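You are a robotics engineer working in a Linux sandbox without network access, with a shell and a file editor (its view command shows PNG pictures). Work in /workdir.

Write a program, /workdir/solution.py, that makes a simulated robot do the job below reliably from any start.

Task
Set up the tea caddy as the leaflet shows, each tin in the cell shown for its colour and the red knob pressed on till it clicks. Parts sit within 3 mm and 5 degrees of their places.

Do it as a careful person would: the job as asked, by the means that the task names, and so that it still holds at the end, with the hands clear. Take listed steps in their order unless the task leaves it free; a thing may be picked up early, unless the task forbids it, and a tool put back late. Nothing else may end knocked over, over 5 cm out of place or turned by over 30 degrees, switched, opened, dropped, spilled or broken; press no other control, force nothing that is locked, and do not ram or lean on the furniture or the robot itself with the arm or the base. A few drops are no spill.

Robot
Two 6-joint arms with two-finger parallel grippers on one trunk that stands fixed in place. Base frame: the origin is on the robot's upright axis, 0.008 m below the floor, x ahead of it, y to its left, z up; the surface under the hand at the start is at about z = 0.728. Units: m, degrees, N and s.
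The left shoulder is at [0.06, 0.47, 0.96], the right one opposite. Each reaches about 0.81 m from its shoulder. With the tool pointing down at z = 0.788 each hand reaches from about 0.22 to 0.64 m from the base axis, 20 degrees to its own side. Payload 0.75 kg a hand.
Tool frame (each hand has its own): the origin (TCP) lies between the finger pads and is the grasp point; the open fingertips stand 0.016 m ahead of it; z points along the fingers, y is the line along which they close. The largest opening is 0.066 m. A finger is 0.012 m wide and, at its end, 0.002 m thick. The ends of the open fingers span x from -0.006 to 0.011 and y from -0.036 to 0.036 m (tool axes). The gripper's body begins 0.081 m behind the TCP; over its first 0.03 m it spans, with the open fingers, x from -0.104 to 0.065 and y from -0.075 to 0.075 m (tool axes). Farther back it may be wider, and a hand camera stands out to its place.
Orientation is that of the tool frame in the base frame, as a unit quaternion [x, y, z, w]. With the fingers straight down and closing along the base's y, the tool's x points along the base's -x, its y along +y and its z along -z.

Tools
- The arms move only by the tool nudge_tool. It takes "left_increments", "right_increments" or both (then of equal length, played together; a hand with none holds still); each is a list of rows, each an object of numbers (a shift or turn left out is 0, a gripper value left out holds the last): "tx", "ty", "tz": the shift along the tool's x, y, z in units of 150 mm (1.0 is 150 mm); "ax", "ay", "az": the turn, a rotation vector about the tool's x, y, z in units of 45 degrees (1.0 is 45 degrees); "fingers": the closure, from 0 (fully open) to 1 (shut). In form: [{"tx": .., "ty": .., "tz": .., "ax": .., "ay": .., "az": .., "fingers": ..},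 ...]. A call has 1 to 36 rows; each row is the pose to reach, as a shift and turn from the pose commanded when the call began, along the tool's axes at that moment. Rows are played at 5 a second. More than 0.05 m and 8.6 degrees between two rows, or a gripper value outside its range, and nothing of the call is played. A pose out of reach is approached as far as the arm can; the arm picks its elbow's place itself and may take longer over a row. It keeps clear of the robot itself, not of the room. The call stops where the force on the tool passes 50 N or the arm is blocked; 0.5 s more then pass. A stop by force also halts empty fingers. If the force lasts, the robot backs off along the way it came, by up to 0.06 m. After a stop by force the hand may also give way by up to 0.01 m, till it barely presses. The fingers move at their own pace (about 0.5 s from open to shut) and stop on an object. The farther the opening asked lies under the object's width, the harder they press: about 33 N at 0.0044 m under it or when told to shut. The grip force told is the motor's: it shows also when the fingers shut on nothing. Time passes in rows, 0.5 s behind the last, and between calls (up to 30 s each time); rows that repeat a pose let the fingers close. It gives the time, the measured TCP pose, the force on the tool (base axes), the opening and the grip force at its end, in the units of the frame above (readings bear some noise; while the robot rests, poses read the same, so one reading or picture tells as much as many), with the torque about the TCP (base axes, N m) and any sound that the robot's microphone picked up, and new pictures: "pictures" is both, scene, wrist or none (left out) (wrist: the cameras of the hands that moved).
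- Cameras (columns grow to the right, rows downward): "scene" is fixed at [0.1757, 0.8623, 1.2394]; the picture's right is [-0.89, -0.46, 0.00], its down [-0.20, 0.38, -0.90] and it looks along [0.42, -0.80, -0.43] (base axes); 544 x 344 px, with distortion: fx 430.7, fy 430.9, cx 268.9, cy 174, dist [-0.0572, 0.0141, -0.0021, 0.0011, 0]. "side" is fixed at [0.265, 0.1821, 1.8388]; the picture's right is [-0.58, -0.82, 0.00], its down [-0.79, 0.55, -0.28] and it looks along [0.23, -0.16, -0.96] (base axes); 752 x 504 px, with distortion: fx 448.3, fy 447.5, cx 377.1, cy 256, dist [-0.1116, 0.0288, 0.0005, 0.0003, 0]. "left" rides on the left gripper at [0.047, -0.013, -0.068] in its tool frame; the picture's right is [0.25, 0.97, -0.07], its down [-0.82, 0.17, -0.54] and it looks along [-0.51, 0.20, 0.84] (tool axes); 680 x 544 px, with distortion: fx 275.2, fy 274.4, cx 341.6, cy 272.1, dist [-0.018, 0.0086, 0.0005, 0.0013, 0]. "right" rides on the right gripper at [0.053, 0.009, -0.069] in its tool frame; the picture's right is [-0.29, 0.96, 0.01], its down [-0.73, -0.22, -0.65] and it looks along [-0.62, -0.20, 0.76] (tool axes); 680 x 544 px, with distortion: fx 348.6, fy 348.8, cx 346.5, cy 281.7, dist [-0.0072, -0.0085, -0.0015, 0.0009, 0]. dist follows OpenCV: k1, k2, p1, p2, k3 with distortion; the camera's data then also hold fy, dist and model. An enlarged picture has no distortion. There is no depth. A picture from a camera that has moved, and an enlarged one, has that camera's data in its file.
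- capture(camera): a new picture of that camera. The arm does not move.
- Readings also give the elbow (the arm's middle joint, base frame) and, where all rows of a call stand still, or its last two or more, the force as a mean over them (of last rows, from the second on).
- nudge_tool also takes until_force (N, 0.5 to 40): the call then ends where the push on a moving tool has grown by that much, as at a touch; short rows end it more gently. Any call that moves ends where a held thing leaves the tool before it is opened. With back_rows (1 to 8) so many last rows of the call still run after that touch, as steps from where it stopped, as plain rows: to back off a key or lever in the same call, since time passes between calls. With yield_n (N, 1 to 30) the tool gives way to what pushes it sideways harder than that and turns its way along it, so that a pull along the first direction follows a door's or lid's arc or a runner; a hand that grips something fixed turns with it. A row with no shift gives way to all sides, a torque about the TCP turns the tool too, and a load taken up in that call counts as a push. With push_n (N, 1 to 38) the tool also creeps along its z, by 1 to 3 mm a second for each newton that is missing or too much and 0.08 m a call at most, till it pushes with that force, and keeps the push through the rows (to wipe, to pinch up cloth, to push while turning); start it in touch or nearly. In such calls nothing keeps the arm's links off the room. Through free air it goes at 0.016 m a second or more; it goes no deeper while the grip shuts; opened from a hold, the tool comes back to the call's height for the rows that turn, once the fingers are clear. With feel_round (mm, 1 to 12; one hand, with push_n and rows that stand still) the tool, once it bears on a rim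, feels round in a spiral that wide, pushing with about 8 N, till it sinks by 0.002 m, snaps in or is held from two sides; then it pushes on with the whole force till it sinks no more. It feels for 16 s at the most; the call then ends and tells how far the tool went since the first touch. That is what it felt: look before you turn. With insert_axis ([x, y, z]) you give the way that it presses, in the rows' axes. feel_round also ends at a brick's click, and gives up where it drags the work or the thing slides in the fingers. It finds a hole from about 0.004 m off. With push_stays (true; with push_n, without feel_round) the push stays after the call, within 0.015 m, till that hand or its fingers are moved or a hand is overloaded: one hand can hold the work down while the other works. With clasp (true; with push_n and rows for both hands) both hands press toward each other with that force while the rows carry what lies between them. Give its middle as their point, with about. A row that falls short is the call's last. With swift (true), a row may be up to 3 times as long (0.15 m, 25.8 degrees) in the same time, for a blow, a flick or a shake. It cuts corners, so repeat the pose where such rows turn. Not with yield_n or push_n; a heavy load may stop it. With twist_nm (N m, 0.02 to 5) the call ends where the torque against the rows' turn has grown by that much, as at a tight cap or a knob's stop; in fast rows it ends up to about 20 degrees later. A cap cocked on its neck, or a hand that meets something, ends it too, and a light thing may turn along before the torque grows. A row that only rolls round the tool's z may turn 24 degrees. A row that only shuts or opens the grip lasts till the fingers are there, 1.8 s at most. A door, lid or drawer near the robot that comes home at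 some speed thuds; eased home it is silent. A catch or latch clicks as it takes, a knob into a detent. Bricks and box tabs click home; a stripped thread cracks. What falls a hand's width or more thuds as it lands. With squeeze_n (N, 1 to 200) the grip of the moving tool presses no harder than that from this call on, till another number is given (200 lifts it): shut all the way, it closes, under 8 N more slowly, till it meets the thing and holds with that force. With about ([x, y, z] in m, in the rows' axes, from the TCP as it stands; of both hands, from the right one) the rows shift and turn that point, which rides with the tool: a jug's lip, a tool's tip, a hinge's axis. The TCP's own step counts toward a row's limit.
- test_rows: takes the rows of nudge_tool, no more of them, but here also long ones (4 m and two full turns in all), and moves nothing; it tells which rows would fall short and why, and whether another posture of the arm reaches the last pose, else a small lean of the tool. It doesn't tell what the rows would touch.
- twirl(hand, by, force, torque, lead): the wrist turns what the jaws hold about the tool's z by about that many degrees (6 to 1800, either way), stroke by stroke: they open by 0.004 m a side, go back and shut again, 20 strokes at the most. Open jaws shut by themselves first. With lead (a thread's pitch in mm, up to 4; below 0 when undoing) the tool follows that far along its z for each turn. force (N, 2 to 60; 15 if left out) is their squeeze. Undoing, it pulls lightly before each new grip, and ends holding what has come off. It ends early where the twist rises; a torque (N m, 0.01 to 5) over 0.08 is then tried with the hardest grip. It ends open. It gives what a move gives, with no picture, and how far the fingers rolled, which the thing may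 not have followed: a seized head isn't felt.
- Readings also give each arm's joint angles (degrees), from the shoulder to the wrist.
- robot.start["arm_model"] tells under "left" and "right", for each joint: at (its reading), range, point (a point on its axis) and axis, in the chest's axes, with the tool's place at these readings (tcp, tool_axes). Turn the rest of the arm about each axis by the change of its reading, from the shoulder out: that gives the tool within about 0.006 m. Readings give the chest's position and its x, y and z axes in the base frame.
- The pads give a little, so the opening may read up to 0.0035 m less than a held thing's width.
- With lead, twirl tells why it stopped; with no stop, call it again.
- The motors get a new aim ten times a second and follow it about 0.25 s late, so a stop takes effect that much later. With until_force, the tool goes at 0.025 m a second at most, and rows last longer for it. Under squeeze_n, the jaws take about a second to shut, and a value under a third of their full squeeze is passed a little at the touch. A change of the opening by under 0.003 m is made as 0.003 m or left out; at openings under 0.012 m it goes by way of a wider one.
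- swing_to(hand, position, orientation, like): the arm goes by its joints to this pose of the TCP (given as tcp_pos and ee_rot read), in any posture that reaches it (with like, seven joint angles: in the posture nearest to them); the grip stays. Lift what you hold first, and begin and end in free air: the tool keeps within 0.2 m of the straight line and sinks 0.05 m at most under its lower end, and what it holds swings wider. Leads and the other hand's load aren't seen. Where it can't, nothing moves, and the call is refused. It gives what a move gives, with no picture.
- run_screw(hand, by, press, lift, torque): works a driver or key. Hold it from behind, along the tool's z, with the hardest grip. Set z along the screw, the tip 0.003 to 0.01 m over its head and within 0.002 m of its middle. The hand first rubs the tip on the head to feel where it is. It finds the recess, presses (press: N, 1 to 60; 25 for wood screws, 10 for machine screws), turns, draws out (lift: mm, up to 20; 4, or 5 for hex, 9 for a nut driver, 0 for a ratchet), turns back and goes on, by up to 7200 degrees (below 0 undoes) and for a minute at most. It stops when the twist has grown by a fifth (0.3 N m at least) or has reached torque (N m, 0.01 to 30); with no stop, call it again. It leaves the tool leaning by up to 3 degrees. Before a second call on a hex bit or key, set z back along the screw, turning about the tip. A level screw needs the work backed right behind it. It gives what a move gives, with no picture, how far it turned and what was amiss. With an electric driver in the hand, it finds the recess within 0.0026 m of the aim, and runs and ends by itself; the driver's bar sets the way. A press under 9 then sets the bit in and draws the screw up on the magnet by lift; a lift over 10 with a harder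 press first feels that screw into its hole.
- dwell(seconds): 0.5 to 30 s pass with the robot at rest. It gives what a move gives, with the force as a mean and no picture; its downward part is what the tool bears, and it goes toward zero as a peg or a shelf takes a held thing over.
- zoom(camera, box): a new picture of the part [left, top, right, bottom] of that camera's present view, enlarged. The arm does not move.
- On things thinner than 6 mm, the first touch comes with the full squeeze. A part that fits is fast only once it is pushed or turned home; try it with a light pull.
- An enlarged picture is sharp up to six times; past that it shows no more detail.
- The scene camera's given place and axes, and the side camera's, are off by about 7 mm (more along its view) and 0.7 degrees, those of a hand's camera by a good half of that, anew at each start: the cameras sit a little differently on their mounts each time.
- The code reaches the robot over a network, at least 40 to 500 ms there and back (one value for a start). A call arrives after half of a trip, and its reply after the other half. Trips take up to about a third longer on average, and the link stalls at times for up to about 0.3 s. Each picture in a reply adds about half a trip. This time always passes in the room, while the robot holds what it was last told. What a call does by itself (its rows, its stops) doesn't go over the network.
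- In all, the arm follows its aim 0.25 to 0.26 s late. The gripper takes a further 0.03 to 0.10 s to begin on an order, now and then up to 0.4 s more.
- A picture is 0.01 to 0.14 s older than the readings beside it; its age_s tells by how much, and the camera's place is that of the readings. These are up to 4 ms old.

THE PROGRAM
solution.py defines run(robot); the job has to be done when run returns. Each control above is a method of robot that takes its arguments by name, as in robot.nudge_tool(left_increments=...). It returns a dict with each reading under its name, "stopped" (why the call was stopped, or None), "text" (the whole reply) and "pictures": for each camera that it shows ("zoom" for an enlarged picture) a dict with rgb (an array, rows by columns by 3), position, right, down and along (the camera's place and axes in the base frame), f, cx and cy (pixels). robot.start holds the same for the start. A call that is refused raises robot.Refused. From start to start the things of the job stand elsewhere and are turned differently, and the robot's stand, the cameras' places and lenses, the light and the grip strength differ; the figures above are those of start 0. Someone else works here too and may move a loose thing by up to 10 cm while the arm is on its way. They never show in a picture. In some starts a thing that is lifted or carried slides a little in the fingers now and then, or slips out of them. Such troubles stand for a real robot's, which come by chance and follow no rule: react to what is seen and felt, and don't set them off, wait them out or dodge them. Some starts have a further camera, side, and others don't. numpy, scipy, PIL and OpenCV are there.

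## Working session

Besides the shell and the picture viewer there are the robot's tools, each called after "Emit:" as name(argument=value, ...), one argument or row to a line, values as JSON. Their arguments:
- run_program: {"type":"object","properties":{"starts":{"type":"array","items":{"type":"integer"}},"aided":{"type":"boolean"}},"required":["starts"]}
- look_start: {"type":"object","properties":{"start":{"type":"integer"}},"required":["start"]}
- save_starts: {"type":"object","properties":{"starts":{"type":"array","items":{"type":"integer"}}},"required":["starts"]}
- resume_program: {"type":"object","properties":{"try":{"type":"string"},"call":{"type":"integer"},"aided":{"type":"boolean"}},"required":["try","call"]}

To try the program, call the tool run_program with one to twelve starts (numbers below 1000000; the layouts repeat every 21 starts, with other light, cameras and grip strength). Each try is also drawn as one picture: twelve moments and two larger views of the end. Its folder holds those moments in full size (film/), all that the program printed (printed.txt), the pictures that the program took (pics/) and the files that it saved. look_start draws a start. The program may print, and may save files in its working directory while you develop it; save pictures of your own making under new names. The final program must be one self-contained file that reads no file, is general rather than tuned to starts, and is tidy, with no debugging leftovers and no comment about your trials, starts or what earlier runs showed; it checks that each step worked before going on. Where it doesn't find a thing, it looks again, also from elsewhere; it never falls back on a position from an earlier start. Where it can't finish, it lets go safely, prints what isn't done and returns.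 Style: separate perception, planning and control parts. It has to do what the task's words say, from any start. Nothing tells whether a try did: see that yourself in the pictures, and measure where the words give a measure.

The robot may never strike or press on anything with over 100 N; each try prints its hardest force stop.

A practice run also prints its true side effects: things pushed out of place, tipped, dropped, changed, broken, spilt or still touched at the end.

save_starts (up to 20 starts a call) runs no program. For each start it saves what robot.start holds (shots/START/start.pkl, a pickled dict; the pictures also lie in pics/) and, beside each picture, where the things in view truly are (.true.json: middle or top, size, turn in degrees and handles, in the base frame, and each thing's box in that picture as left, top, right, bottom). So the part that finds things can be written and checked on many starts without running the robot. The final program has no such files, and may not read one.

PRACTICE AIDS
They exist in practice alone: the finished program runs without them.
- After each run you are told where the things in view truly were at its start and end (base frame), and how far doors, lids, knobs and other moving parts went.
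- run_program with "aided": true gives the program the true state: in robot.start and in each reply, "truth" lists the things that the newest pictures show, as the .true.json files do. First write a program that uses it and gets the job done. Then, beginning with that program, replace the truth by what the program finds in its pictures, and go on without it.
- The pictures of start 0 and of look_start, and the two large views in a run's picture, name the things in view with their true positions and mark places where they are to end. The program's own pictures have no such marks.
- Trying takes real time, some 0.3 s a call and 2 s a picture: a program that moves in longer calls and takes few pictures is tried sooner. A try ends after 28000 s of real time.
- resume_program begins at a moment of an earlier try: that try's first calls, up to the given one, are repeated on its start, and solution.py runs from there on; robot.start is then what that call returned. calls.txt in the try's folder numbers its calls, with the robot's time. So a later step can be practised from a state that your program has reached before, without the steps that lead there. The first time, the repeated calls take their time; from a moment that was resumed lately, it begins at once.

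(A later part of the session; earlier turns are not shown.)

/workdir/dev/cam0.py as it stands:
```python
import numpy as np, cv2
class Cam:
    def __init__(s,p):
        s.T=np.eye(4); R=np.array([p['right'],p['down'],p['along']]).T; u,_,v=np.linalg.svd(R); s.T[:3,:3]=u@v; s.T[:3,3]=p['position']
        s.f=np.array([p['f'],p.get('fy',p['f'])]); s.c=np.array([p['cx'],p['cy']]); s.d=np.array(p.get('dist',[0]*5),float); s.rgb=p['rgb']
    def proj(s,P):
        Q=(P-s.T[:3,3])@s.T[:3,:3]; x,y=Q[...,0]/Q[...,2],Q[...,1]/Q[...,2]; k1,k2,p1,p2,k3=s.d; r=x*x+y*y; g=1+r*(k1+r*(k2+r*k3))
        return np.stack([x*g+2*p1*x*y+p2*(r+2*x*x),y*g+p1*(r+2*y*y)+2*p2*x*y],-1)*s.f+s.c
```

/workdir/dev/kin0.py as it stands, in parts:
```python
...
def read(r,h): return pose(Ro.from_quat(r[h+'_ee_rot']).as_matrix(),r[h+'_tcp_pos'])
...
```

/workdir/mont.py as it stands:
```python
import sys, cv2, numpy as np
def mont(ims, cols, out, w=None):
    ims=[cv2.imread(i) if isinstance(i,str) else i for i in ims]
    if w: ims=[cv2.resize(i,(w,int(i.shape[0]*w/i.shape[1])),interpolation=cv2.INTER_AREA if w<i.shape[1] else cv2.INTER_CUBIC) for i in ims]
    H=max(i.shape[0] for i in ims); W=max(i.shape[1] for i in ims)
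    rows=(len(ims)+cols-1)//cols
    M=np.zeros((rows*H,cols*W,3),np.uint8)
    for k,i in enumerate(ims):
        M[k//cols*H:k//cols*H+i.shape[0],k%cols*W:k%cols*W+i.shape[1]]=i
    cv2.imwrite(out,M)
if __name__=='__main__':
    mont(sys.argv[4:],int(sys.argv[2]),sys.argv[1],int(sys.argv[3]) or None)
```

View /workdir/v/a.png

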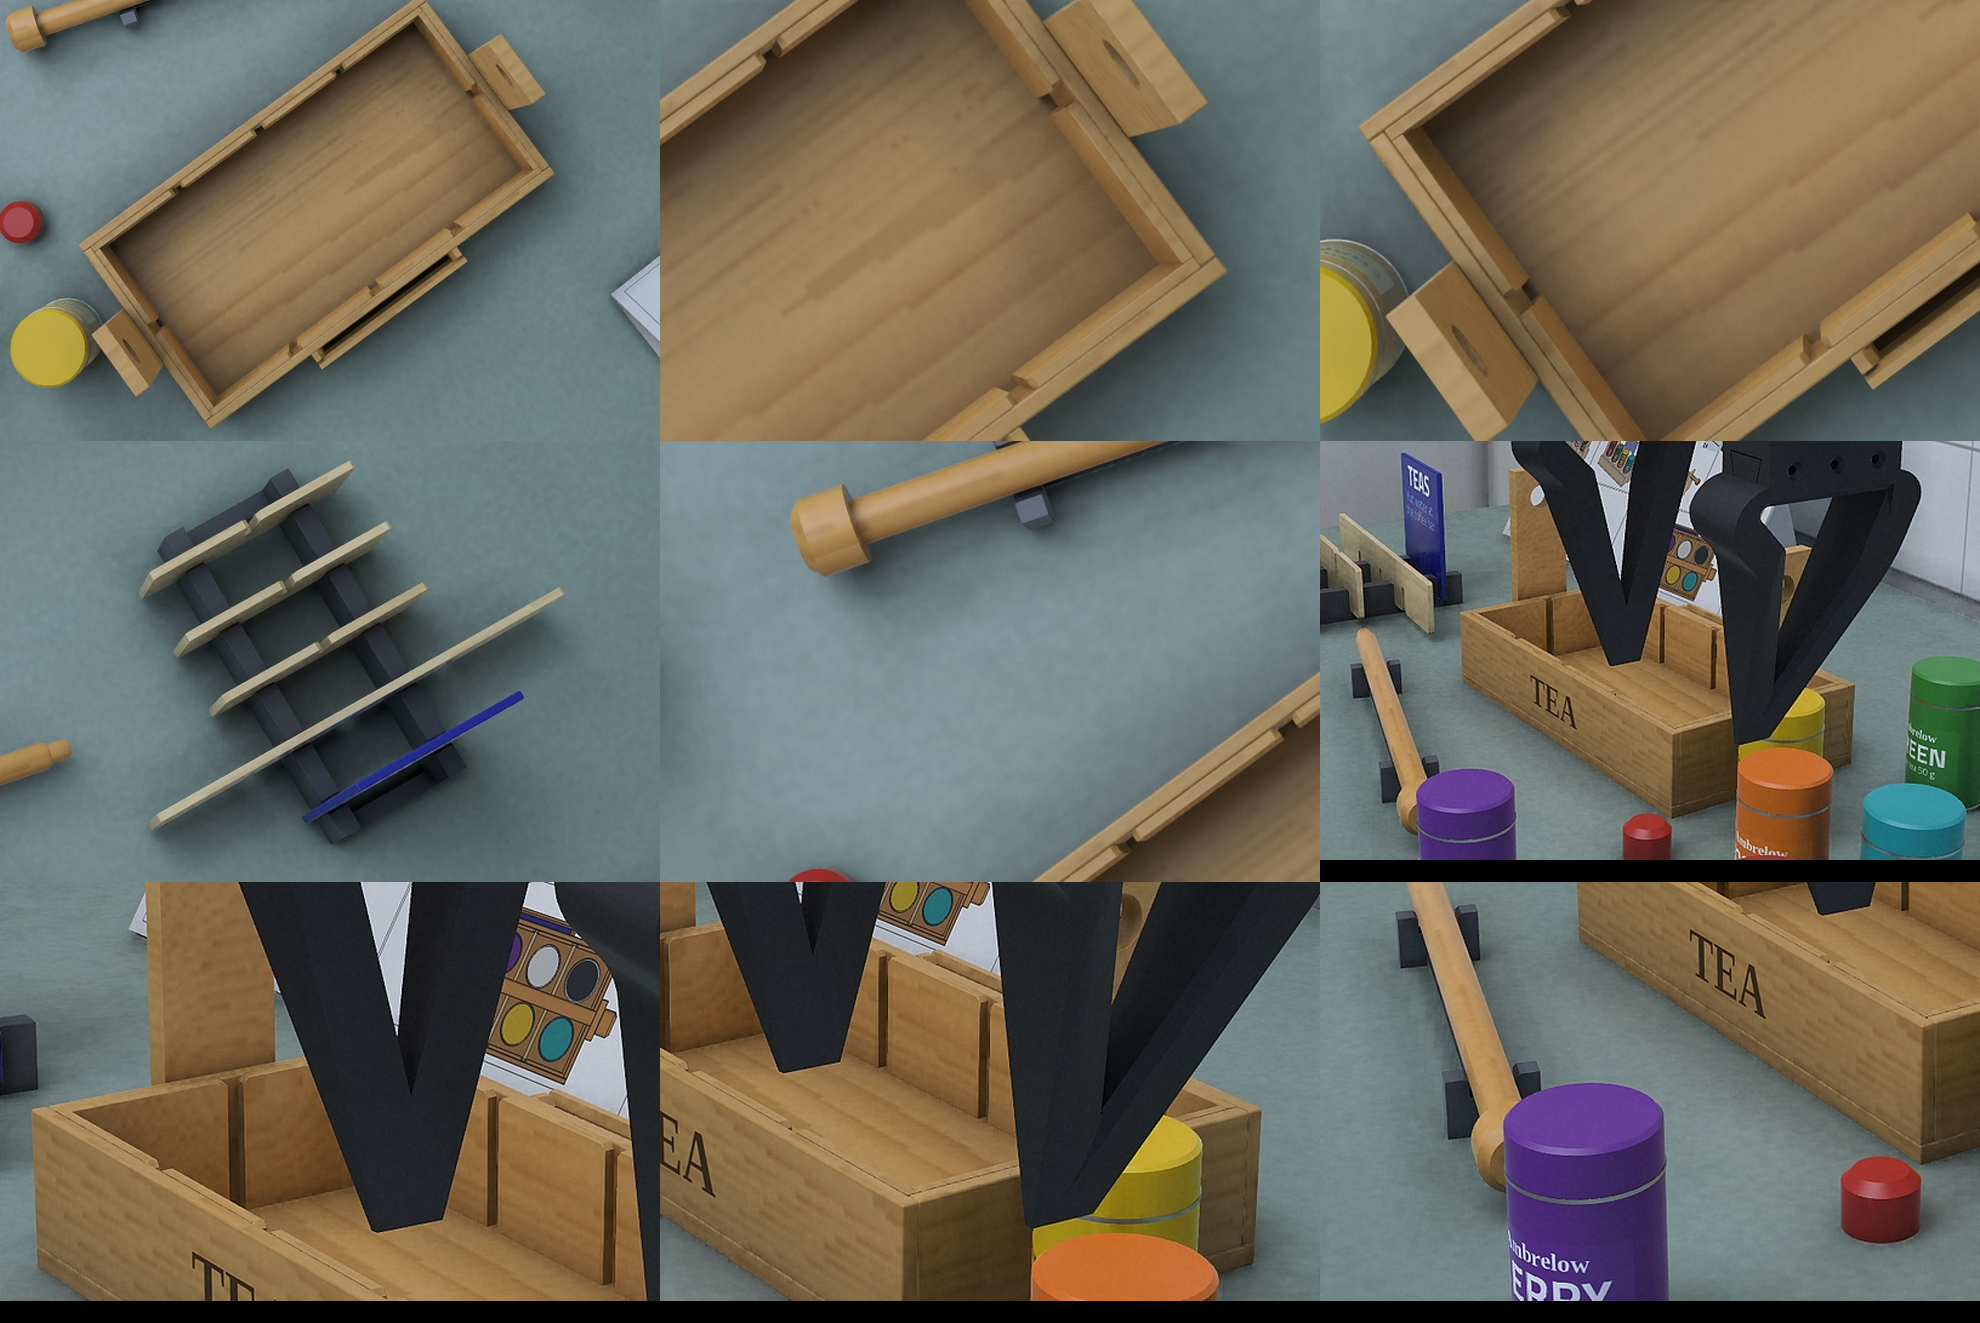

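```bash
cd /workdir; mkdir -p src; cat > src/a_geometry.py <<'E'
import itertools
import os

os.environ.setdefault("OPENBLAS_NUM_THREADS", "1")

import cv2
import numpy as np
from scipy.optimize import least_squares, linear_sum_assignment
from scipy.spatial import ConvexHull
from scipy.spatial.transform import Rotation

cv2.setNumThreads(1)

MM = 0.001
DEG = np.pi / 180
X, Y, Z = np.eye(3)


class Trouble(Exception):
    """A step could not be done or could not be confirmed."""


# =============================================================================
# Geometry
# =============================================================================

def norm(v):
    return float(np.linalg.norm(v))


def unit(v):
    return v / (np.linalg.norm(v, axis=-1, keepdims=True) + 1e-12)


def turn(rotvec):
    return cv2.Rodrigues(np.asarray(rotvec, float))[0]


def rotvec(R):
    return Rotation.from_matrix(R).as_rotvec()


def pose(R=np.eye(3), p=(0, 0, 0)):
    T = np.eye(4)
    T[:3, :3], T[:3, 3] = R, p
    return T


def shift(p):
    return pose(p=p)


def inverse(T):
    return pose(T[:3, :3].T, -T[:3, :3].T @ T[:3, 3])


def apply(T, points):
    return np.asarray(points) @ T[:3, :3].T + T[:3, 3]


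def twist(xi):
    """The pose for a shift xi[:3] and a turn xi[3:]."""
    return pose(turn(xi[3:]), xi[:3])


def difference(A, B):
    """Shift and turn that lead from A to B, in A's axes."""
    D = inverse(A) @ B
    return np.r_[D[:3, 3], rotvec(D[:3, :3])]


def between(A, B, share):
    return A @ twist(share * difference(A, B))


def yaw_of(T):
    return float(np.arctan2(T[1, 0], T[0, 0]))


def wrap(angle):
    return (angle + np.pi) % (2 * np.pi) - np.pi


class Frame:
    """A pose that rides on a parent frame, or stands in the base frame."""

    def __init__(self, local, parent=None):
        self.local, self.parent = local, parent

    @property
    def T(self):
        return self.local if self.parent is None else self.parent.T @ self.local

    @property
    def p(self):
        return self.T[:3, 3]

    def put(self, T, parent=None):
        self.parent = parent
        self.local = T if parent is None else inverse(parent.T) @ T

    def rides_on(self, other):
        return self is other or (self.parent is not None and self.parent.rides_on(other))
E
cat > src/b_shapes.py <<'E'


# =============================================================================
# Shapes of the parts (mm, at nominal size; the common scale is measured)
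# =============================================================================

# Colours as log(R/G), log(G/B).
CHROMA = {
    "table": (-0.12, 0.02), "grey": (0.0, 0.0), "oak": (0.40, 0.62), "birch": (0.16, 0.32), "blue": (0.0, -1.30),
    "red": (1.30, 0.0), "orange": (0.72, 0.95), "yellow": (0.17, 1.45), "green": (-0.75, 0.80),
    "teal": (-1.05, -0.05), "purple": (0.62, -1.0), "white": (0.02, 0.03), "black": (0.0, -0.05),
}
TIN_COLOURS = ("red", "orange", "yellow", "green", "teal", "purple", "white", "black")


def hull_planes(points):
    return np.unique(np.round(ConvexHull(points).equations, 7), axis=0)


def corners(lo, hi):
    return np.array(list(itertools.product(*zip(lo, hi))), float)


class Shape:
    """Convex solids for occlusion and clearance, and edge samples for fitting.

    An edge sample is a point, the edge's direction there and a direction out of the material.
    """

    def __init__(self, solids):
        self.solids = [np.asarray(s, float) * MM for s in solids]
        planes = [hull_planes(s) for s in self.solids]
        most = max(map(len, planes))
        self.planes = np.array([np.resize(p, (most, 4)) for p in planes], np.float32).transpose(1, 0, 2)
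        self.vertices = np.vstack(self.solids)
        self.centre = (self.vertices.min(0) + self.vertices.max(0)) / 2
        self.radius = np.linalg.norm(self.vertices - self.centre, axis=1).max()
        self.edges = np.zeros((0, 3, 3))

    def edge_samples(self, eye):
        return self.edges

    def distance(self, points):
        """A lower bound of each point's distance from the shape; below 0 inside."""
        return (self.planes[..., :3] @ points.T.astype(np.float32) + self.planes[..., 3:]).max(0).min(0)

    def hit(self, eye, rays):
        """How far along each ray the shape is first met (inf if never)."""
        slope = self.planes[..., :3] @ rays.T.astype(np.float32)
        slope[slope == 0] = 1e-12
        t = -(self.planes[..., :3] @ eye.astype(np.float32) + self.planes[..., 3])[..., None] / slope
        enter = np.where(slope < 0, t, 0).max(0)
        leave = np.where(slope > 0, t, np.inf).min(0)
        return np.where(enter < leave, enter, np.inf).min(0)


class Blocks(Shape):
    """A union of boxes, each given as (x0, x1, y0, y1, z0, z1)."""

    def __init__(self, boxes, spacing=3.0):
        boxes = [(np.minimum(b[0::2], b[1::2]), np.maximum(b[0::2], b[1::2])) for b in boxes]
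        super().__init__([corners(lo, hi) for lo, hi in boxes])
        samples = []
        for (lo, hi), a, su, sv in itertools.product(boxes, range(3), (-1, 1), (-1, 1)):
            along, u, v = np.eye(3)[a], su * np.eye(3)[a - 1], sv * np.eye(3)[a - 2]
            half = (hi - lo) / 2
            count = max(1, int((2 * half[a] - 3) / spacing))
            steps = (np.arange(count) - (count - 1) / 2) * spacing
            points = ((lo + hi) / 2 + half * (u + v) + np.outer(steps, along)) * MM
            free = np.all([self.distance(points + 0.1 * MM * d) > 0 for d in (u + v, u - v, v - u)], axis=0)
            samples += [(p, along, unit(u + v)) for p in points[free]]
        self.edges = np.array(samples)

    def add_hole(self, centre, radius):
        """Add the rim of a hole that runs along x."""
        angle = np.linspace(0, 2 * np.pi, 24, endpoint=False)[:, None]
        radial = np.cos(angle) * Y + np.sin(angle) * Z
        rim = (np.asarray(centre) + radius * radial) * MM
        face = X if self.distance(rim[:1] + 0.1 * MM * X)[0] > 0 else -X
        self.edges = np.vstack([self.edges, np.stack([rim, np.cross(X, radial), unit(face - radial)], 1)])


class Turned(Shape):
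    """A body of revolution about z; each section is a convex profile of (radius, z) points."""

    def __init__(self, sections, spacing=3.0):
        angle = np.linspace(0, 2 * np.pi, 16, endpoint=False)
        super().__init__([[(r * np.cos(a), r * np.sin(a), z) for r, z in s for a in angle] for s in sections])
        self.sections, self.spacing = [np.array(s) * MM for s in sections], spacing * MM

    def edge_samples(self, eye):
        samples = []
        for profile in self.sections:
            steps = np.diff(np.vstack([(0, profile[0, 1]), profile, (0, profile[-1, 1])]), axis=0)
            normals = unit(np.c_[steps[:, 1], -steps[:, 0]])
            for k, (r, z) in enumerate(profile):
                angle = np.linspace(0, 2 * np.pi, int(2 * np.pi * r / self.spacing) + 6, endpoint=False)[:, None]
                radial = np.cos(angle) * X + np.sin(angle) * Y
                points = r * radial + z * Z
                below, above = (n[0] * radial + n[1] * Z for n in normals[k:k + 2])
                seen = (((eye - points) * below).sum(1) > 0) | (((eye - points) * above).sum(1) > 0)
                samples.append(np.stack([points, np.cross(Z, radial), unit(below + above)], 1)[seen])
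            for (r, z0), (r1, z1) in zip(profile, profile[1:]):
                if r == r1 and norm(eye[:2]) > 1.02 * r:
                    for side in (-1, 1):
                        out = turn(Z * (np.arctan2(eye[1], eye[0]) + side * np.arccos(r / norm(eye[:2])))) @ X
                        heights = np.arange(z0 + self.spacing / 2, z1, self.spacing)
                        samples.append(np.reshape([(r * out + z * Z, Z, out) for z in heights], (-1, 3, 3)))
        return np.vstack(samples)


class Body(Frame):
    def __init__(self, name, shape, colour, local, scale=1.0, parent=None):
        super().__init__(local, parent)
        self.name, self.shape, self.colour, self.scale = name, shape, colour, scale

    def at(self, x, y, z):
        """The point with these nominal coordinates (mm), in the base frame."""
        return apply(self.T, np.array([x, y, z]) * MM * self.scale)

    def outside(self, points):
        return apply(self.T, np.asarray(points) * self.scale)

    def inside(self, points):
        return apply(inverse(self.T), points) / self.scale

    def distance(self, points):
        return self.shape.distance(self.inside(points)) * self.scale
E
cat > src/c_vision.py <<'E'


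# =============================================================================
# Perception: pictures, and fitting the shapes' edges to them
# =============================================================================

def camera_pose(picture):
    u, _, v = np.linalg.svd(np.array([picture["right"], picture["down"], picture["along"]]).T)
    return pose(u @ v, picture["position"])


def chroma(rgb):
    log = np.log(np.asarray(rgb, np.float32) + 6)
    return log[..., :2] - log[..., 1:]


class View:
    """A picture, its lens and the frame of the camera that took it."""

    def __init__(self, picture, camera, masks=()):
        self.rgb, self.camera, self.masks = np.ascontiguousarray(picture["rgb"]), camera, list(masks)
        self.focal = np.array([picture["f"], picture.get("fy", picture["f"])])
        self.middle = np.array([picture["cx"], picture["cy"]]) - 0.5
        self.dist = np.array(picture.get("dist", np.zeros(5)), float)
        self.size = np.array(self.rgb.shape[1::-1])

    def project(self, points):
        """Pixels of base-frame points; far outside the picture for points that the lens can't see."""
        q = apply(inverse(self.camera.T), points)
        x, y = np.moveaxis(q[..., :2] / np.maximum(q[..., 2:], 1e-4), -1, 0)
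        k1, k2, p1, p2, k3 = self.dist
        r = x * x + y * y
        bent = r < 4
        gain = 1 + bent * r * (k1 + r * (k2 + r * k3))
        return np.stack([x * gain + bent * (2 * p1 * x * y + p2 * (r + 2 * x * x)),
                         y * gain + bent * (p1 * (r + 2 * y * y) + 2 * p2 * x * y)], -1) * self.focal + self.middle

    def rays(self, pixels):
        flat = ((np.asarray(pixels, float) - self.middle) / self.focal).reshape(-1, 1, 2)
        flat = cv2.undistortPoints(flat, np.eye(3), self.dist)[:, 0]
        return unit(np.c_[flat, np.ones(len(flat))]) @ self.camera.T[:3, :3].T

    def holds(self, pixels, margin=3):
        return np.all((pixels > margin) & (pixels < self.size - 1 - margin), axis=-1)

    def colours(self, pixels):
        """The picture's colours at an array of pixels with two leading axes."""
        return cv2.remap(self.rgb, pixels.astype(np.float32), None, cv2.INTER_LINEAR, borderMode=cv2.BORDER_REPLICATE)


def first_hits(eye, points, bodies):
    """For rays from eye through points: share of the way to the first body met, and that body's index."""
    nearest, index = np.full(len(points), np.inf), np.full(len(points), -1)
    directions = unit(points - eye)
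    for k, body in enumerate(bodies):
        to_centre = body.outside(body.shape.centre) - eye
        near = np.flatnonzero(to_centre @ to_centre - np.maximum(directions @ to_centre, 0) ** 2
                              < (body.shape.radius * body.scale) ** 2)
        if len(near):
            local_eye = body.inside(eye)
            t = body.shape.hit(local_eye, body.inside(points[near]) - local_eye)
            closer = t < nearest[near]
            nearest[near[closer]], index[near[closer]] = t[closer], k
    return nearest, index


class Edges:
    """The edge samples of one body that one view should show, and the colour step expected at each."""

    def __init__(self, view, body, scene):
        self.view, self.body = view, body
        eye, R = view.camera.p, body.T[:3, :3]
        samples = body.shape.edge_samples(body.inside(eye))
        pixels = view.project(body.outside(samples[:, 0]))
        across = np.linalg.norm(np.cross(samples[:, 1] @ R.T, unit(body.outside(samples[:, 0]) - eye)), axis=1)
        keep = view.holds(pixels, 4) & (across > 0.3)
        travelled = np.cumsum(np.minimum(np.linalg.norm(np.diff(pixels[keep], axis=0, prepend=0), axis=1), 7)) // 7
        samples = samples[keep][np.diff(travelled, prepend=-1) > 0]
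        scene = list(scene) + view.masks
        points, out = body.outside(samples[:, 0]), samples[:, 2] @ R.T
        seen = first_hits(eye, points + 0.2 * MM * out, scene)[0] > 1
        samples, points, out = samples[seen], points[seen], out[seen]
        aside = unit(np.cross(samples[:, 1] @ R.T, points - eye))
        aside *= np.where((aside * out).sum(1) < 0, -1, 1)[:, None]
        pixel = np.linalg.norm(points - eye, axis=1, keepdims=True) / view.focal[0]
        behind = first_hits(eye, points + 2.5 * pixel * aside, scene)[1]
        palette = np.array([CHROMA[b.colour] for b in scene] + [CHROMA["table"]])
        self.step = np.array(CHROMA[body.colour]) - palette[behind]
        self.outline = np.linalg.norm(self.step, axis=1) > 0.01
        self.local, self.along, self.aside = samples[:, 0], samples[:, 1], aside @ R

    def __len__(self):
        return len(self.local)

    def place(self):
        """Project the samples; `pull` is how a point's movement shifts its edge in the picture."""
        view, R = self.view, self.body.T[:3, :3]
        self.points = self.body.outside(self.local)
        self.pixels = view.project(self.points)
        slopes = np.stack([view.project(self.points + 1e-5 * d) - self.pixels for d in np.eye(3)], -1) / 1e-5
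        self.tangent = unit(np.einsum("nij,nj->ni", slopes, self.along @ R.T))
        self.normal = self.tangent[:, ::-1] * (1, -1)
        self.pull = np.einsum("ni,nij->nj", self.normal, slopes)
        flip = np.where((self.pull * (self.aside @ R.T)).sum(1) < 0, -1, 1)[:, None]
        self.normal, self.pull = self.normal * flip, self.pull * flip

    def candidates(self, reach, count=5):
        """Offsets (px along the normal) and weights of the likeliest picture edges near each sample."""
        offsets = np.arange(-reach - 3, reach + 4)
        line = self.pixels[:, None] + offsets[:, None] * self.normal[:, None]
        profile = np.mean([self.view.colours(line + a * self.tangent[:, None]) for a in (-3, -1.5, 0, 1.5, 3)],
                          axis=0, dtype=np.float32)
        change = profile[:, 4:-2] - profile[:, 2:-4]
        light = change.mean(2)
        slope = np.sqrt(light ** 2 + 2 * ((change - light[..., None]) ** 2).sum(2))
        inner, outer = (profile[:, :-6] + profile[:, 1:-5]) / 2, (profile[:, 6:] + profile[:, 5:-1]) / 2
        contrast = slope / ((inner + outer).mean(2) / 2 + 25)
        expected = self.step[:, None]
        size = np.linalg.norm(expected, axis=2)
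        found = chroma(inner) - chroma(outer)
        share = np.clip((found * expected).sum(2) / (size ** 2 + 1e-6), 0.7, 1.2)
        misfit = np.linalg.norm(found - share[..., None] * expected, axis=2) / (0.16 + 0.12 * size)
        weight = contrast ** 2 / (contrast ** 2 + 0.1 ** 2) * np.exp(-misfit ** 2 / 2)
        before, after = np.roll(slope, 1, 1), np.roll(slope, -1, 1)
        weight *= (slope >= before) & (slope > after) & self.view.holds(line[:, 3:-3])
        weight[:, [0, -1]] = 0
        where = offsets[3:-3] + np.clip((before - after) / (2 * np.minimum(before + after - 2 * slope, -1e-6)), -1, 1)
        best = np.argsort(-weight, axis=1)[:, :count]
        return np.take_along_axis(where, best, 1), np.take_along_axis(weight, best, 1)


class Fit:
    """Moves the loose frames until the bodies' edges lie on the edges in the views.

    loose maps a frame to how far it may be off: six spreads (shift, turn, in its own axes)
    or a matrix whose columns are independent twists.
    """

    def __init__(self, views, bodies, scene, loose, loose_scale=0.0, rounds=(1.0, 0.35, 0.08)):
        self.frames = list(loose)
        self.spreads = [np.diag(s) if np.ndim(s) == 1 else s for s in loose.values()]
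        self.starts = [f.local.copy() for f in self.frames]
        self.bodies, self.loose_scale = bodies, loose_scale
        self.scales = [b.scale for b in bodies]
        self.cuts = np.cumsum([0] + [s.shape[1] for s in self.spreads])
        self.state = np.zeros(self.cuts[-1] + 1)
        self.covariance = np.eye(len(self.state))
        self.edges = []
        for width in rounds:
            self.edges = [e for e in (Edges(v, b, scene) for v in views for b in bodies) if len(e)]
            if self.edges:
                self._settle(width)

    def _jacobian(self, edges):
        columns = []
        for frame, spread in zip(self.frames, self.spreads):
            sign = int(edges.body.rides_on(frame)) - int(edges.view.camera.rides_on(frame))
            T = frame.T
            moment = np.cross(edges.points - T[:3, 3], edges.pull)
            columns.append(sign * np.c_[edges.pull @ T[:3, :3], moment @ T[:3, :3]] @ spread)
        growth = ((edges.points - edges.body.p) * edges.pull).sum(1) * self.loose_scale
        return np.column_stack(columns + [growth])

    def _settle(self, width):
        """Softly assign picture edges to samples, ever more narrowly, and solve for the state."""
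        parts = []
        for edges in self.edges:
            edges.place()
            J = self._jacobian(edges)
            blur = np.clip(width * np.linalg.norm(J, axis=1), 1.2, 30)
            parts.append((J, blur, *edges.candidates(int(2.2 * np.percentile(blur, 80)) + 2), edges.outline))
        J, blur, offsets, weights, outline = (np.concatenate(p) for p in zip(*parts))
        start = self.state.copy()
        for narrowing in np.geomspace(1, 0.2, 10):
            sigma = np.maximum(blur * narrowing, 0.8)
            gaps = offsets - (J @ (self.state - start))[:, None]
            belief = weights * np.exp(-0.5 * (gaps / sigma[:, None]) ** 2)
            total = belief.sum(1)
            aim = (belief * offsets).sum(1) / (total + 1e-9)
            trust = total / (total + 0.15) * np.where(outline, 1, 0.6 / sigma) / (2.5 + 0.5 * sigma ** 2)
            information = J.T @ (J * trust[:, None]) + np.eye(len(start))
            self.state = np.linalg.solve(information, J.T @ (trust * (aim + J @ start)))
        self.covariance = np.linalg.inv(information)
        gaps = offsets - (J @ (self.state - start))[:, None]
        matched = ((np.abs(gaps) < 1.6) & (weights > 0.08)).any(1)
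        ends = np.cumsum([len(e) for e in self.edges])[:-1]
        for edges, part, gap in zip(self.edges, np.split(matched, ends), np.split(aim - J @ (self.state - start), ends)):
            edges.matched, edges.gap = part, gap
        self._write(self.state)

    def _write(self, state):
        for k, frame in enumerate(self.frames):
            frame.local = self.starts[k] @ twist(self.spreads[k] @ state[self.cuts[k]:self.cuts[k + 1]])
        for body, scale in zip(self.bodies, self.scales):
            body.scale = scale * (1 + self.loose_scale * state[-1])

    def undo(self):
        self._write(0 * self.state)

    def redo(self):
        self._write(self.state)

    def support(self, body=None, view=None):
        """How many outline samples found their edge, and their share of those in view."""
        hits = [e.matched[e.outline] for e in self.edges if body in (None, e.body) and view in (None, e.view)]
        hits = np.concatenate(hits + [np.zeros(0, bool)])
        return int(hits.sum()), hits.sum() / max(len(hits), 1)
E
cat > dev/lib.py <<'E'
import glob,os,pickle,json,sys,time
for _f in sorted(glob.glob('/workdir/src/*.py')): exec(compile(open(_f).read(),_f,'exec'))
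sys.path.insert(0,'/workdir')
from mont import mont
np.set_printoptions(suppress=True,linewidth=200,precision=3)
def draw(view,fit=None,bodies=None,scene=None,k=1,masks=False):
    im=cv2.resize(view.rgb[...,::-1],None,fx=k,fy=k,interpolation=cv2.INTER_CUBIC).copy()
    es=[e for e in fit.edges if e.view is view] if fit else [Edges(view,b,scene or bodies) for b in bodies]
    for e in es:
        if not len(e): continue
        e.place()
        for i,p in enumerate(e.pixels):
            m=getattr(e,'matched',None)
            c=(255,0,255) if m is None else ((0,255,0) if e.outline[i] else (255,255,0)) if m[i] else ((0,0,255) if e.outline[i] else (255,0,0))
            a,b=((p+.5+s*1.5*e.tangent[i])*k-.5 for s in (-1,1))
            cv2.line(im,tuple((a*16).astype(int)),tuple((b*16).astype(int)),c,1,cv2.LINE_AA,4)
    if masks:
        for b in view.masks:
            for s in b.shape.solids:
                P=b.outside(s)
                for i,j in {tuple(sorted((t[a],t[a-1]))) for t in ConvexHull(s).simplices for a in range(3)}:
                    L=P[i]+np.linspace(0,1,30)[:,None]*(P[j]-P[i]); px=view.project(L); px=px[view.holds(px,-50)]
                    if len(px)>1: cv2.polylines(im,[(px*k).astype(np.int32)],False,(0,200,255),1)
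    return im
E
cat > dev/cal1.py <<'E'
from lib import *
def caddy(L=138,W=73,H=52,w=6,li=4.5,fl=6,pw=22,pt=10,ph=158,g=3.25,hz=138,hr=9,kx=51,ky=6.5,kw=4.5,kz0=6,kz1=46):
    b=[(-L,L,-W,W,0,fl)]
    for s in (-1,1):
        b+=[(-L,L,s*(W-w),s*W,fl,H),(s*(L-w),s*L,-W+w,W-w,fl,H),(s*L,s*(L+pt),-pw,pw,0,ph)]
        for x0,x1 in [(-L+w,-65-g),(-65+g,-g),(g,65-g),(65+g,L-w)]: b.append((x0,x1,s*(W-w-li),s*(W-w),fl,H))
        for t in (-1,1): b.append((s*(L-w-li),s*(L-w),t*g,t*(W-w-li),fl,H))
        b.append((s*kx,s*(kx+kw),W,W+ky,kz0,kz1))
    b.append((-kx-kw,kx+kw,W+ky,W+ky+kw,kz0,kz1))
    S=Blocks(b)
    for x in (-L-pt,-L,L,L+pt): S.add_hole((x,0,hz),hr)
    return S
def truth_caddy(S): return Body('caddy',S,'oak',pose(turn(Z*-86*DEG),[.593,-.031,.7283])@shift([0,-.0055*1.0625,0]),1.0625)
if __name__=='__main__':
    S=caddy(); ims=[]
    for s in [0,21,42,63,84]:
        Zs=pickle.load(open(f'/workdir/runs/008_start{s}/zoom.pkl','rb'))
        for cn in ['side','scene']:
            P=[z[3] for z in Zs if z[0]==cn and z[1]=='tea caddy']
            cam=Frame(camera_pose(P[0])); V=[View(p,cam) for p in P]; c=truth_caddy(S)
            t=time.time(); f=Fit(V,[c],[c],{cam:np.r_[[7*MM]*3,[.6*DEG]*3]},rounds=(1,.4,.15,.1))
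            print(s,cn,f.support(),f.state,time.time()-t)
            if s in(0,84): ims+=[draw(v,f) for v in V[:3:2]]
    mont(ims[:6],3,'/workdir/v/a.png')
E
cd dev; python3 cal1.py
```

```text
0 side (374, np.float64(0.8637413394919169)) [0.413 0.181 0.774 0.009 0.027 0.531 0.   ] 0.12309551239013672
0 scene (76, np.float64(0.2275449101796407)) [ 0.604  0.343 -0.297 -0.334 -0.621 -0.177  0.   ] 0.09781479835510254
21 side (373, np.float64(0.8654292343387471)) [ 0.002  0.147 -0.117  0.083 -0.203 -0.843  0.   ] 0.11831521987915039
21 scene (115, np.float64(0.33724340175953077)) [-0.025 -2.455  1.226 -1.601  1.203  0.454  0.   ] 0.10042333602905273
42 side (378, np.float64(0.8552036199095022)) [ 0.003  0.244 -0.095 -0.102  0.026  0.062  0.   ] 0.1135396957397461
42 scene (75, np.float64(0.22727272727272727)) [-5.549  0.562 -3.698 -0.103  3.561  2.166  0.   ] 0.09540414810180664
63 side (371, np.float64(0.8568129330254042)) [ 0.864  0.164  0.19  -0.185 -0.285  0.061  0.   ] 0.11290717124938965
63 scene (302, np.float64(0.760705289672544)) [ 0.561 -0.286  0.416 -0.406  0.951 -0.016  0.   ] 0.10631489753723145
84 side (329, np.float64(0.734375)) [ 0.271  0.431  0.657 -0.011  0.45   0.767  0.   ] 0.08906817436218262
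84 scene (188, np.float64(0.39662447257383965)) [ 0.29   0.068 -1.975 -0.276 -0.094  0.4    0.   ] 0.09967637062072754
```

View /workdir/v/a.png

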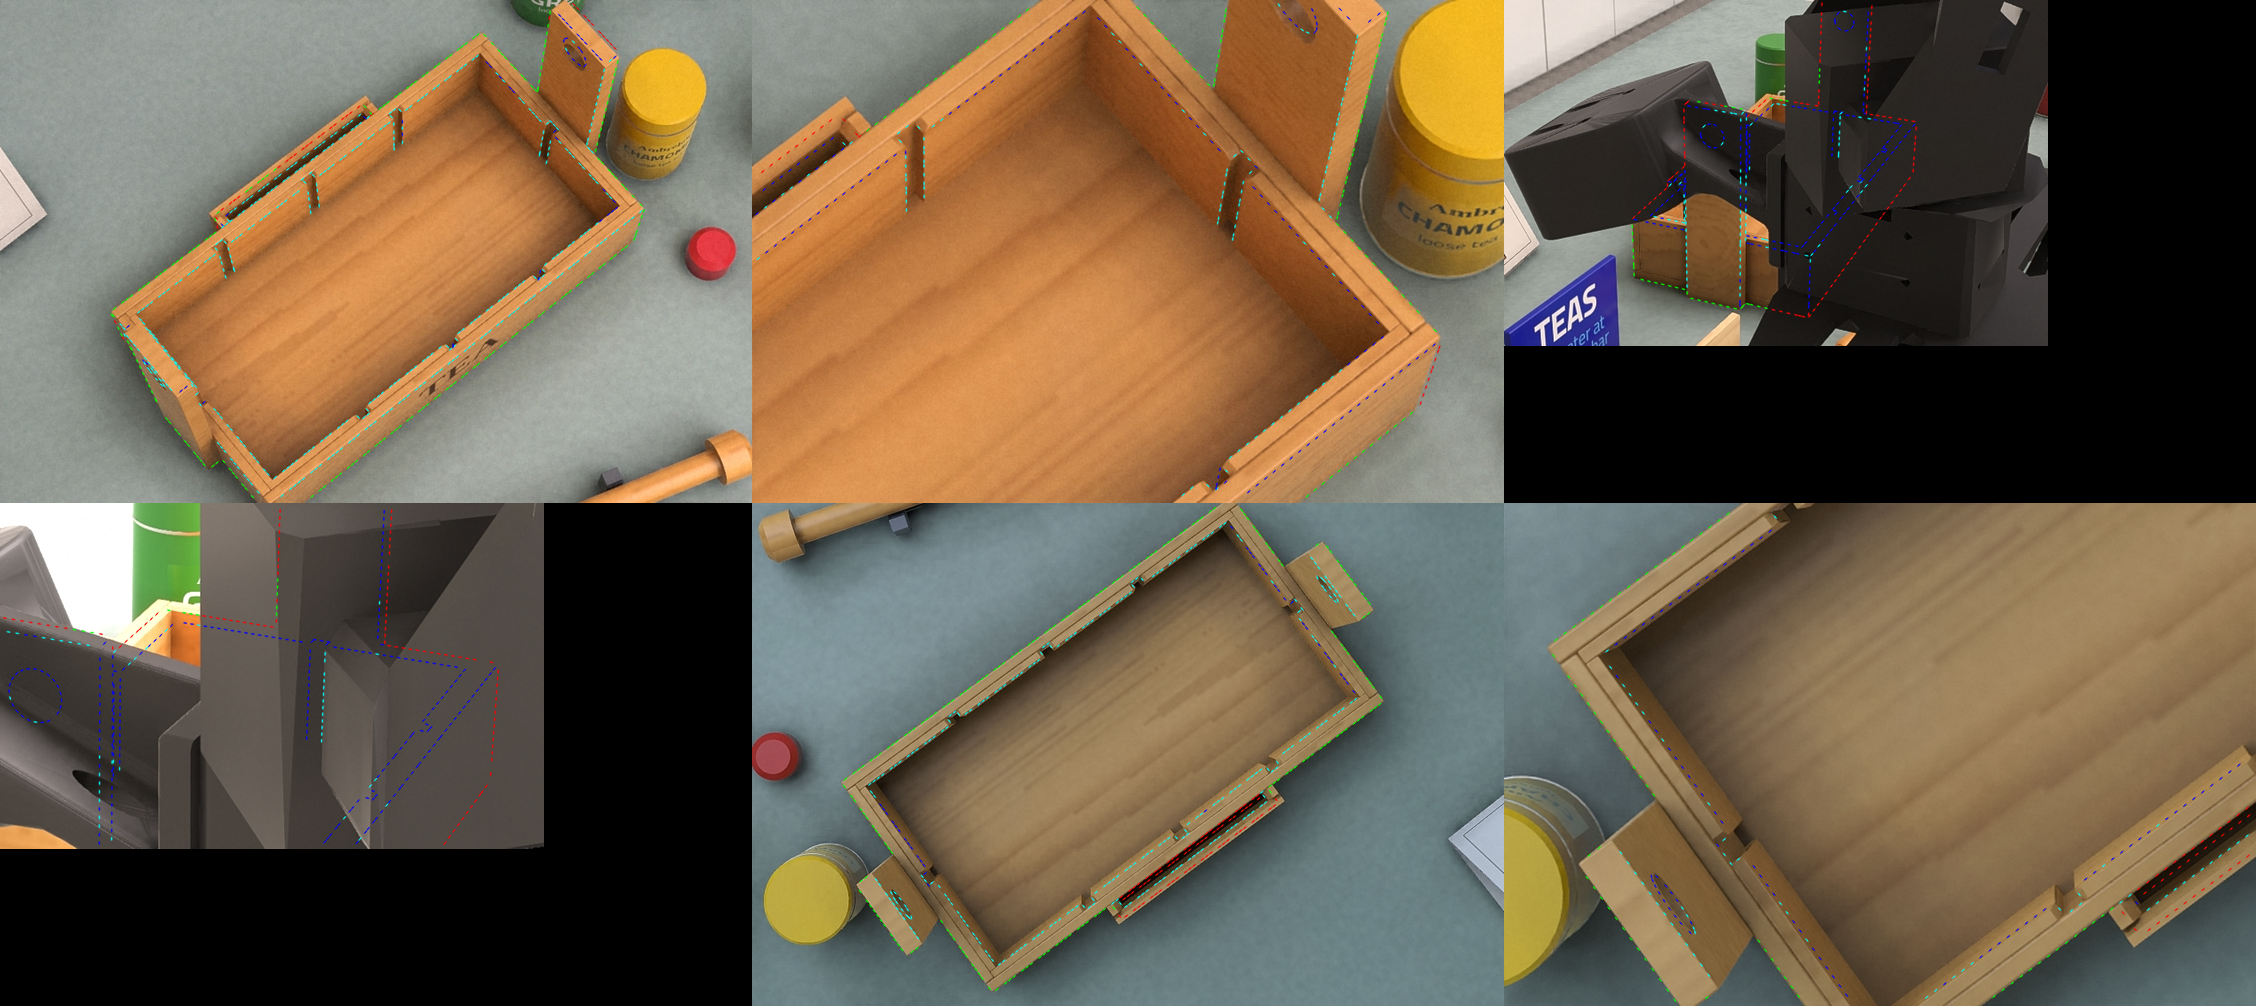

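```bash
cd /workdir
cd dev; cat > fing1.py <<'E'
from lib import *
import kin0
# vertices (x, outward y from the pad, z) in mm
V0=np.array([[-6,0,16],[6,0,16],[6,2,16],[-6,2,16],[-20,0,-44],[20,0,-44],[20,38,-44],[-20,38,-44]],float)
PAIRS=[(0,1),(0,4),(2,6),(2,3),(1,5),(3,7)]
def finger(V,sg):
    W=V*(1,sg,1); S=Shape([W]); c=W.mean(0); E=[]
    for i,j in PAIRS:
        d=unit(W[j]-W[i]); n=int(norm(W[j]-W[i])/1.0)
        for u in np.linspace(.1,.9,n) if n<20 else np.linspace(.02,.6,n):
            p=(W[i]+u*(W[j]-W[i]))*MM; pl=S.planes[:,0]; on=np.abs(pl[:,:3]@p+pl[:,3]); o=unit(np.unique(pl[on<on.min()+2e-5][:,:3].round(2),axis=0).sum(0))
            E.append((p,d,o))
    S.edges=np.array(E); return S
def setup(r,h,cam,V):
    w=r[h+'_gripper_width']
    return View(r['pictures'][h],cam),[Body('f',finger(V[k],sg),'grey',shift([0,sg*w/2,0])) for k,sg in enumerate((-1,1))]
if __name__=='__main__':
    ims=[]
    for s in [0,84]:
        log=pickle.load(open(f'/workdir/runs/008_start{s}/log.pkl','rb'))
        for h in ['left','right']:
            L=[l[3] for l in log if l[0]=='fing' and l[1]==h]
            print([r[h+'_gripper_width'] for r in L])
            cam=Frame(inverse(kin0.read(L[0],h))@camera_pose(L[0]['pictures'][h])); print(cam.p)
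            for r in [L[5],L[2]]:
                v,B=setup(r,h,cam,[V0,V0]); v.rgb=(255*(v.rgb/255)**.6).astype(np.uint8); ims.append(draw(v,bodies=B))
    mont(ims,4,'/workdir/v/a.png',500)
E
python3 fing1.py
```

```text
[0.053, 0.04, 0.026, 0.013, 0.0, 0.066]
[ 0.046 -0.013 -0.067]
[0.053, 0.04, 0.026, 0.013, 0.0, 0.0658]
[ 0.052  0.01  -0.069]
[0.053, 0.0401, 0.0258, 0.0129, 0.0, 0.066]
[ 0.046 -0.017 -0.066]
[0.053, 0.0401, 0.0258, 0.0129, 0.0, 0.066]
[ 0.051  0.008 -0.072]
```

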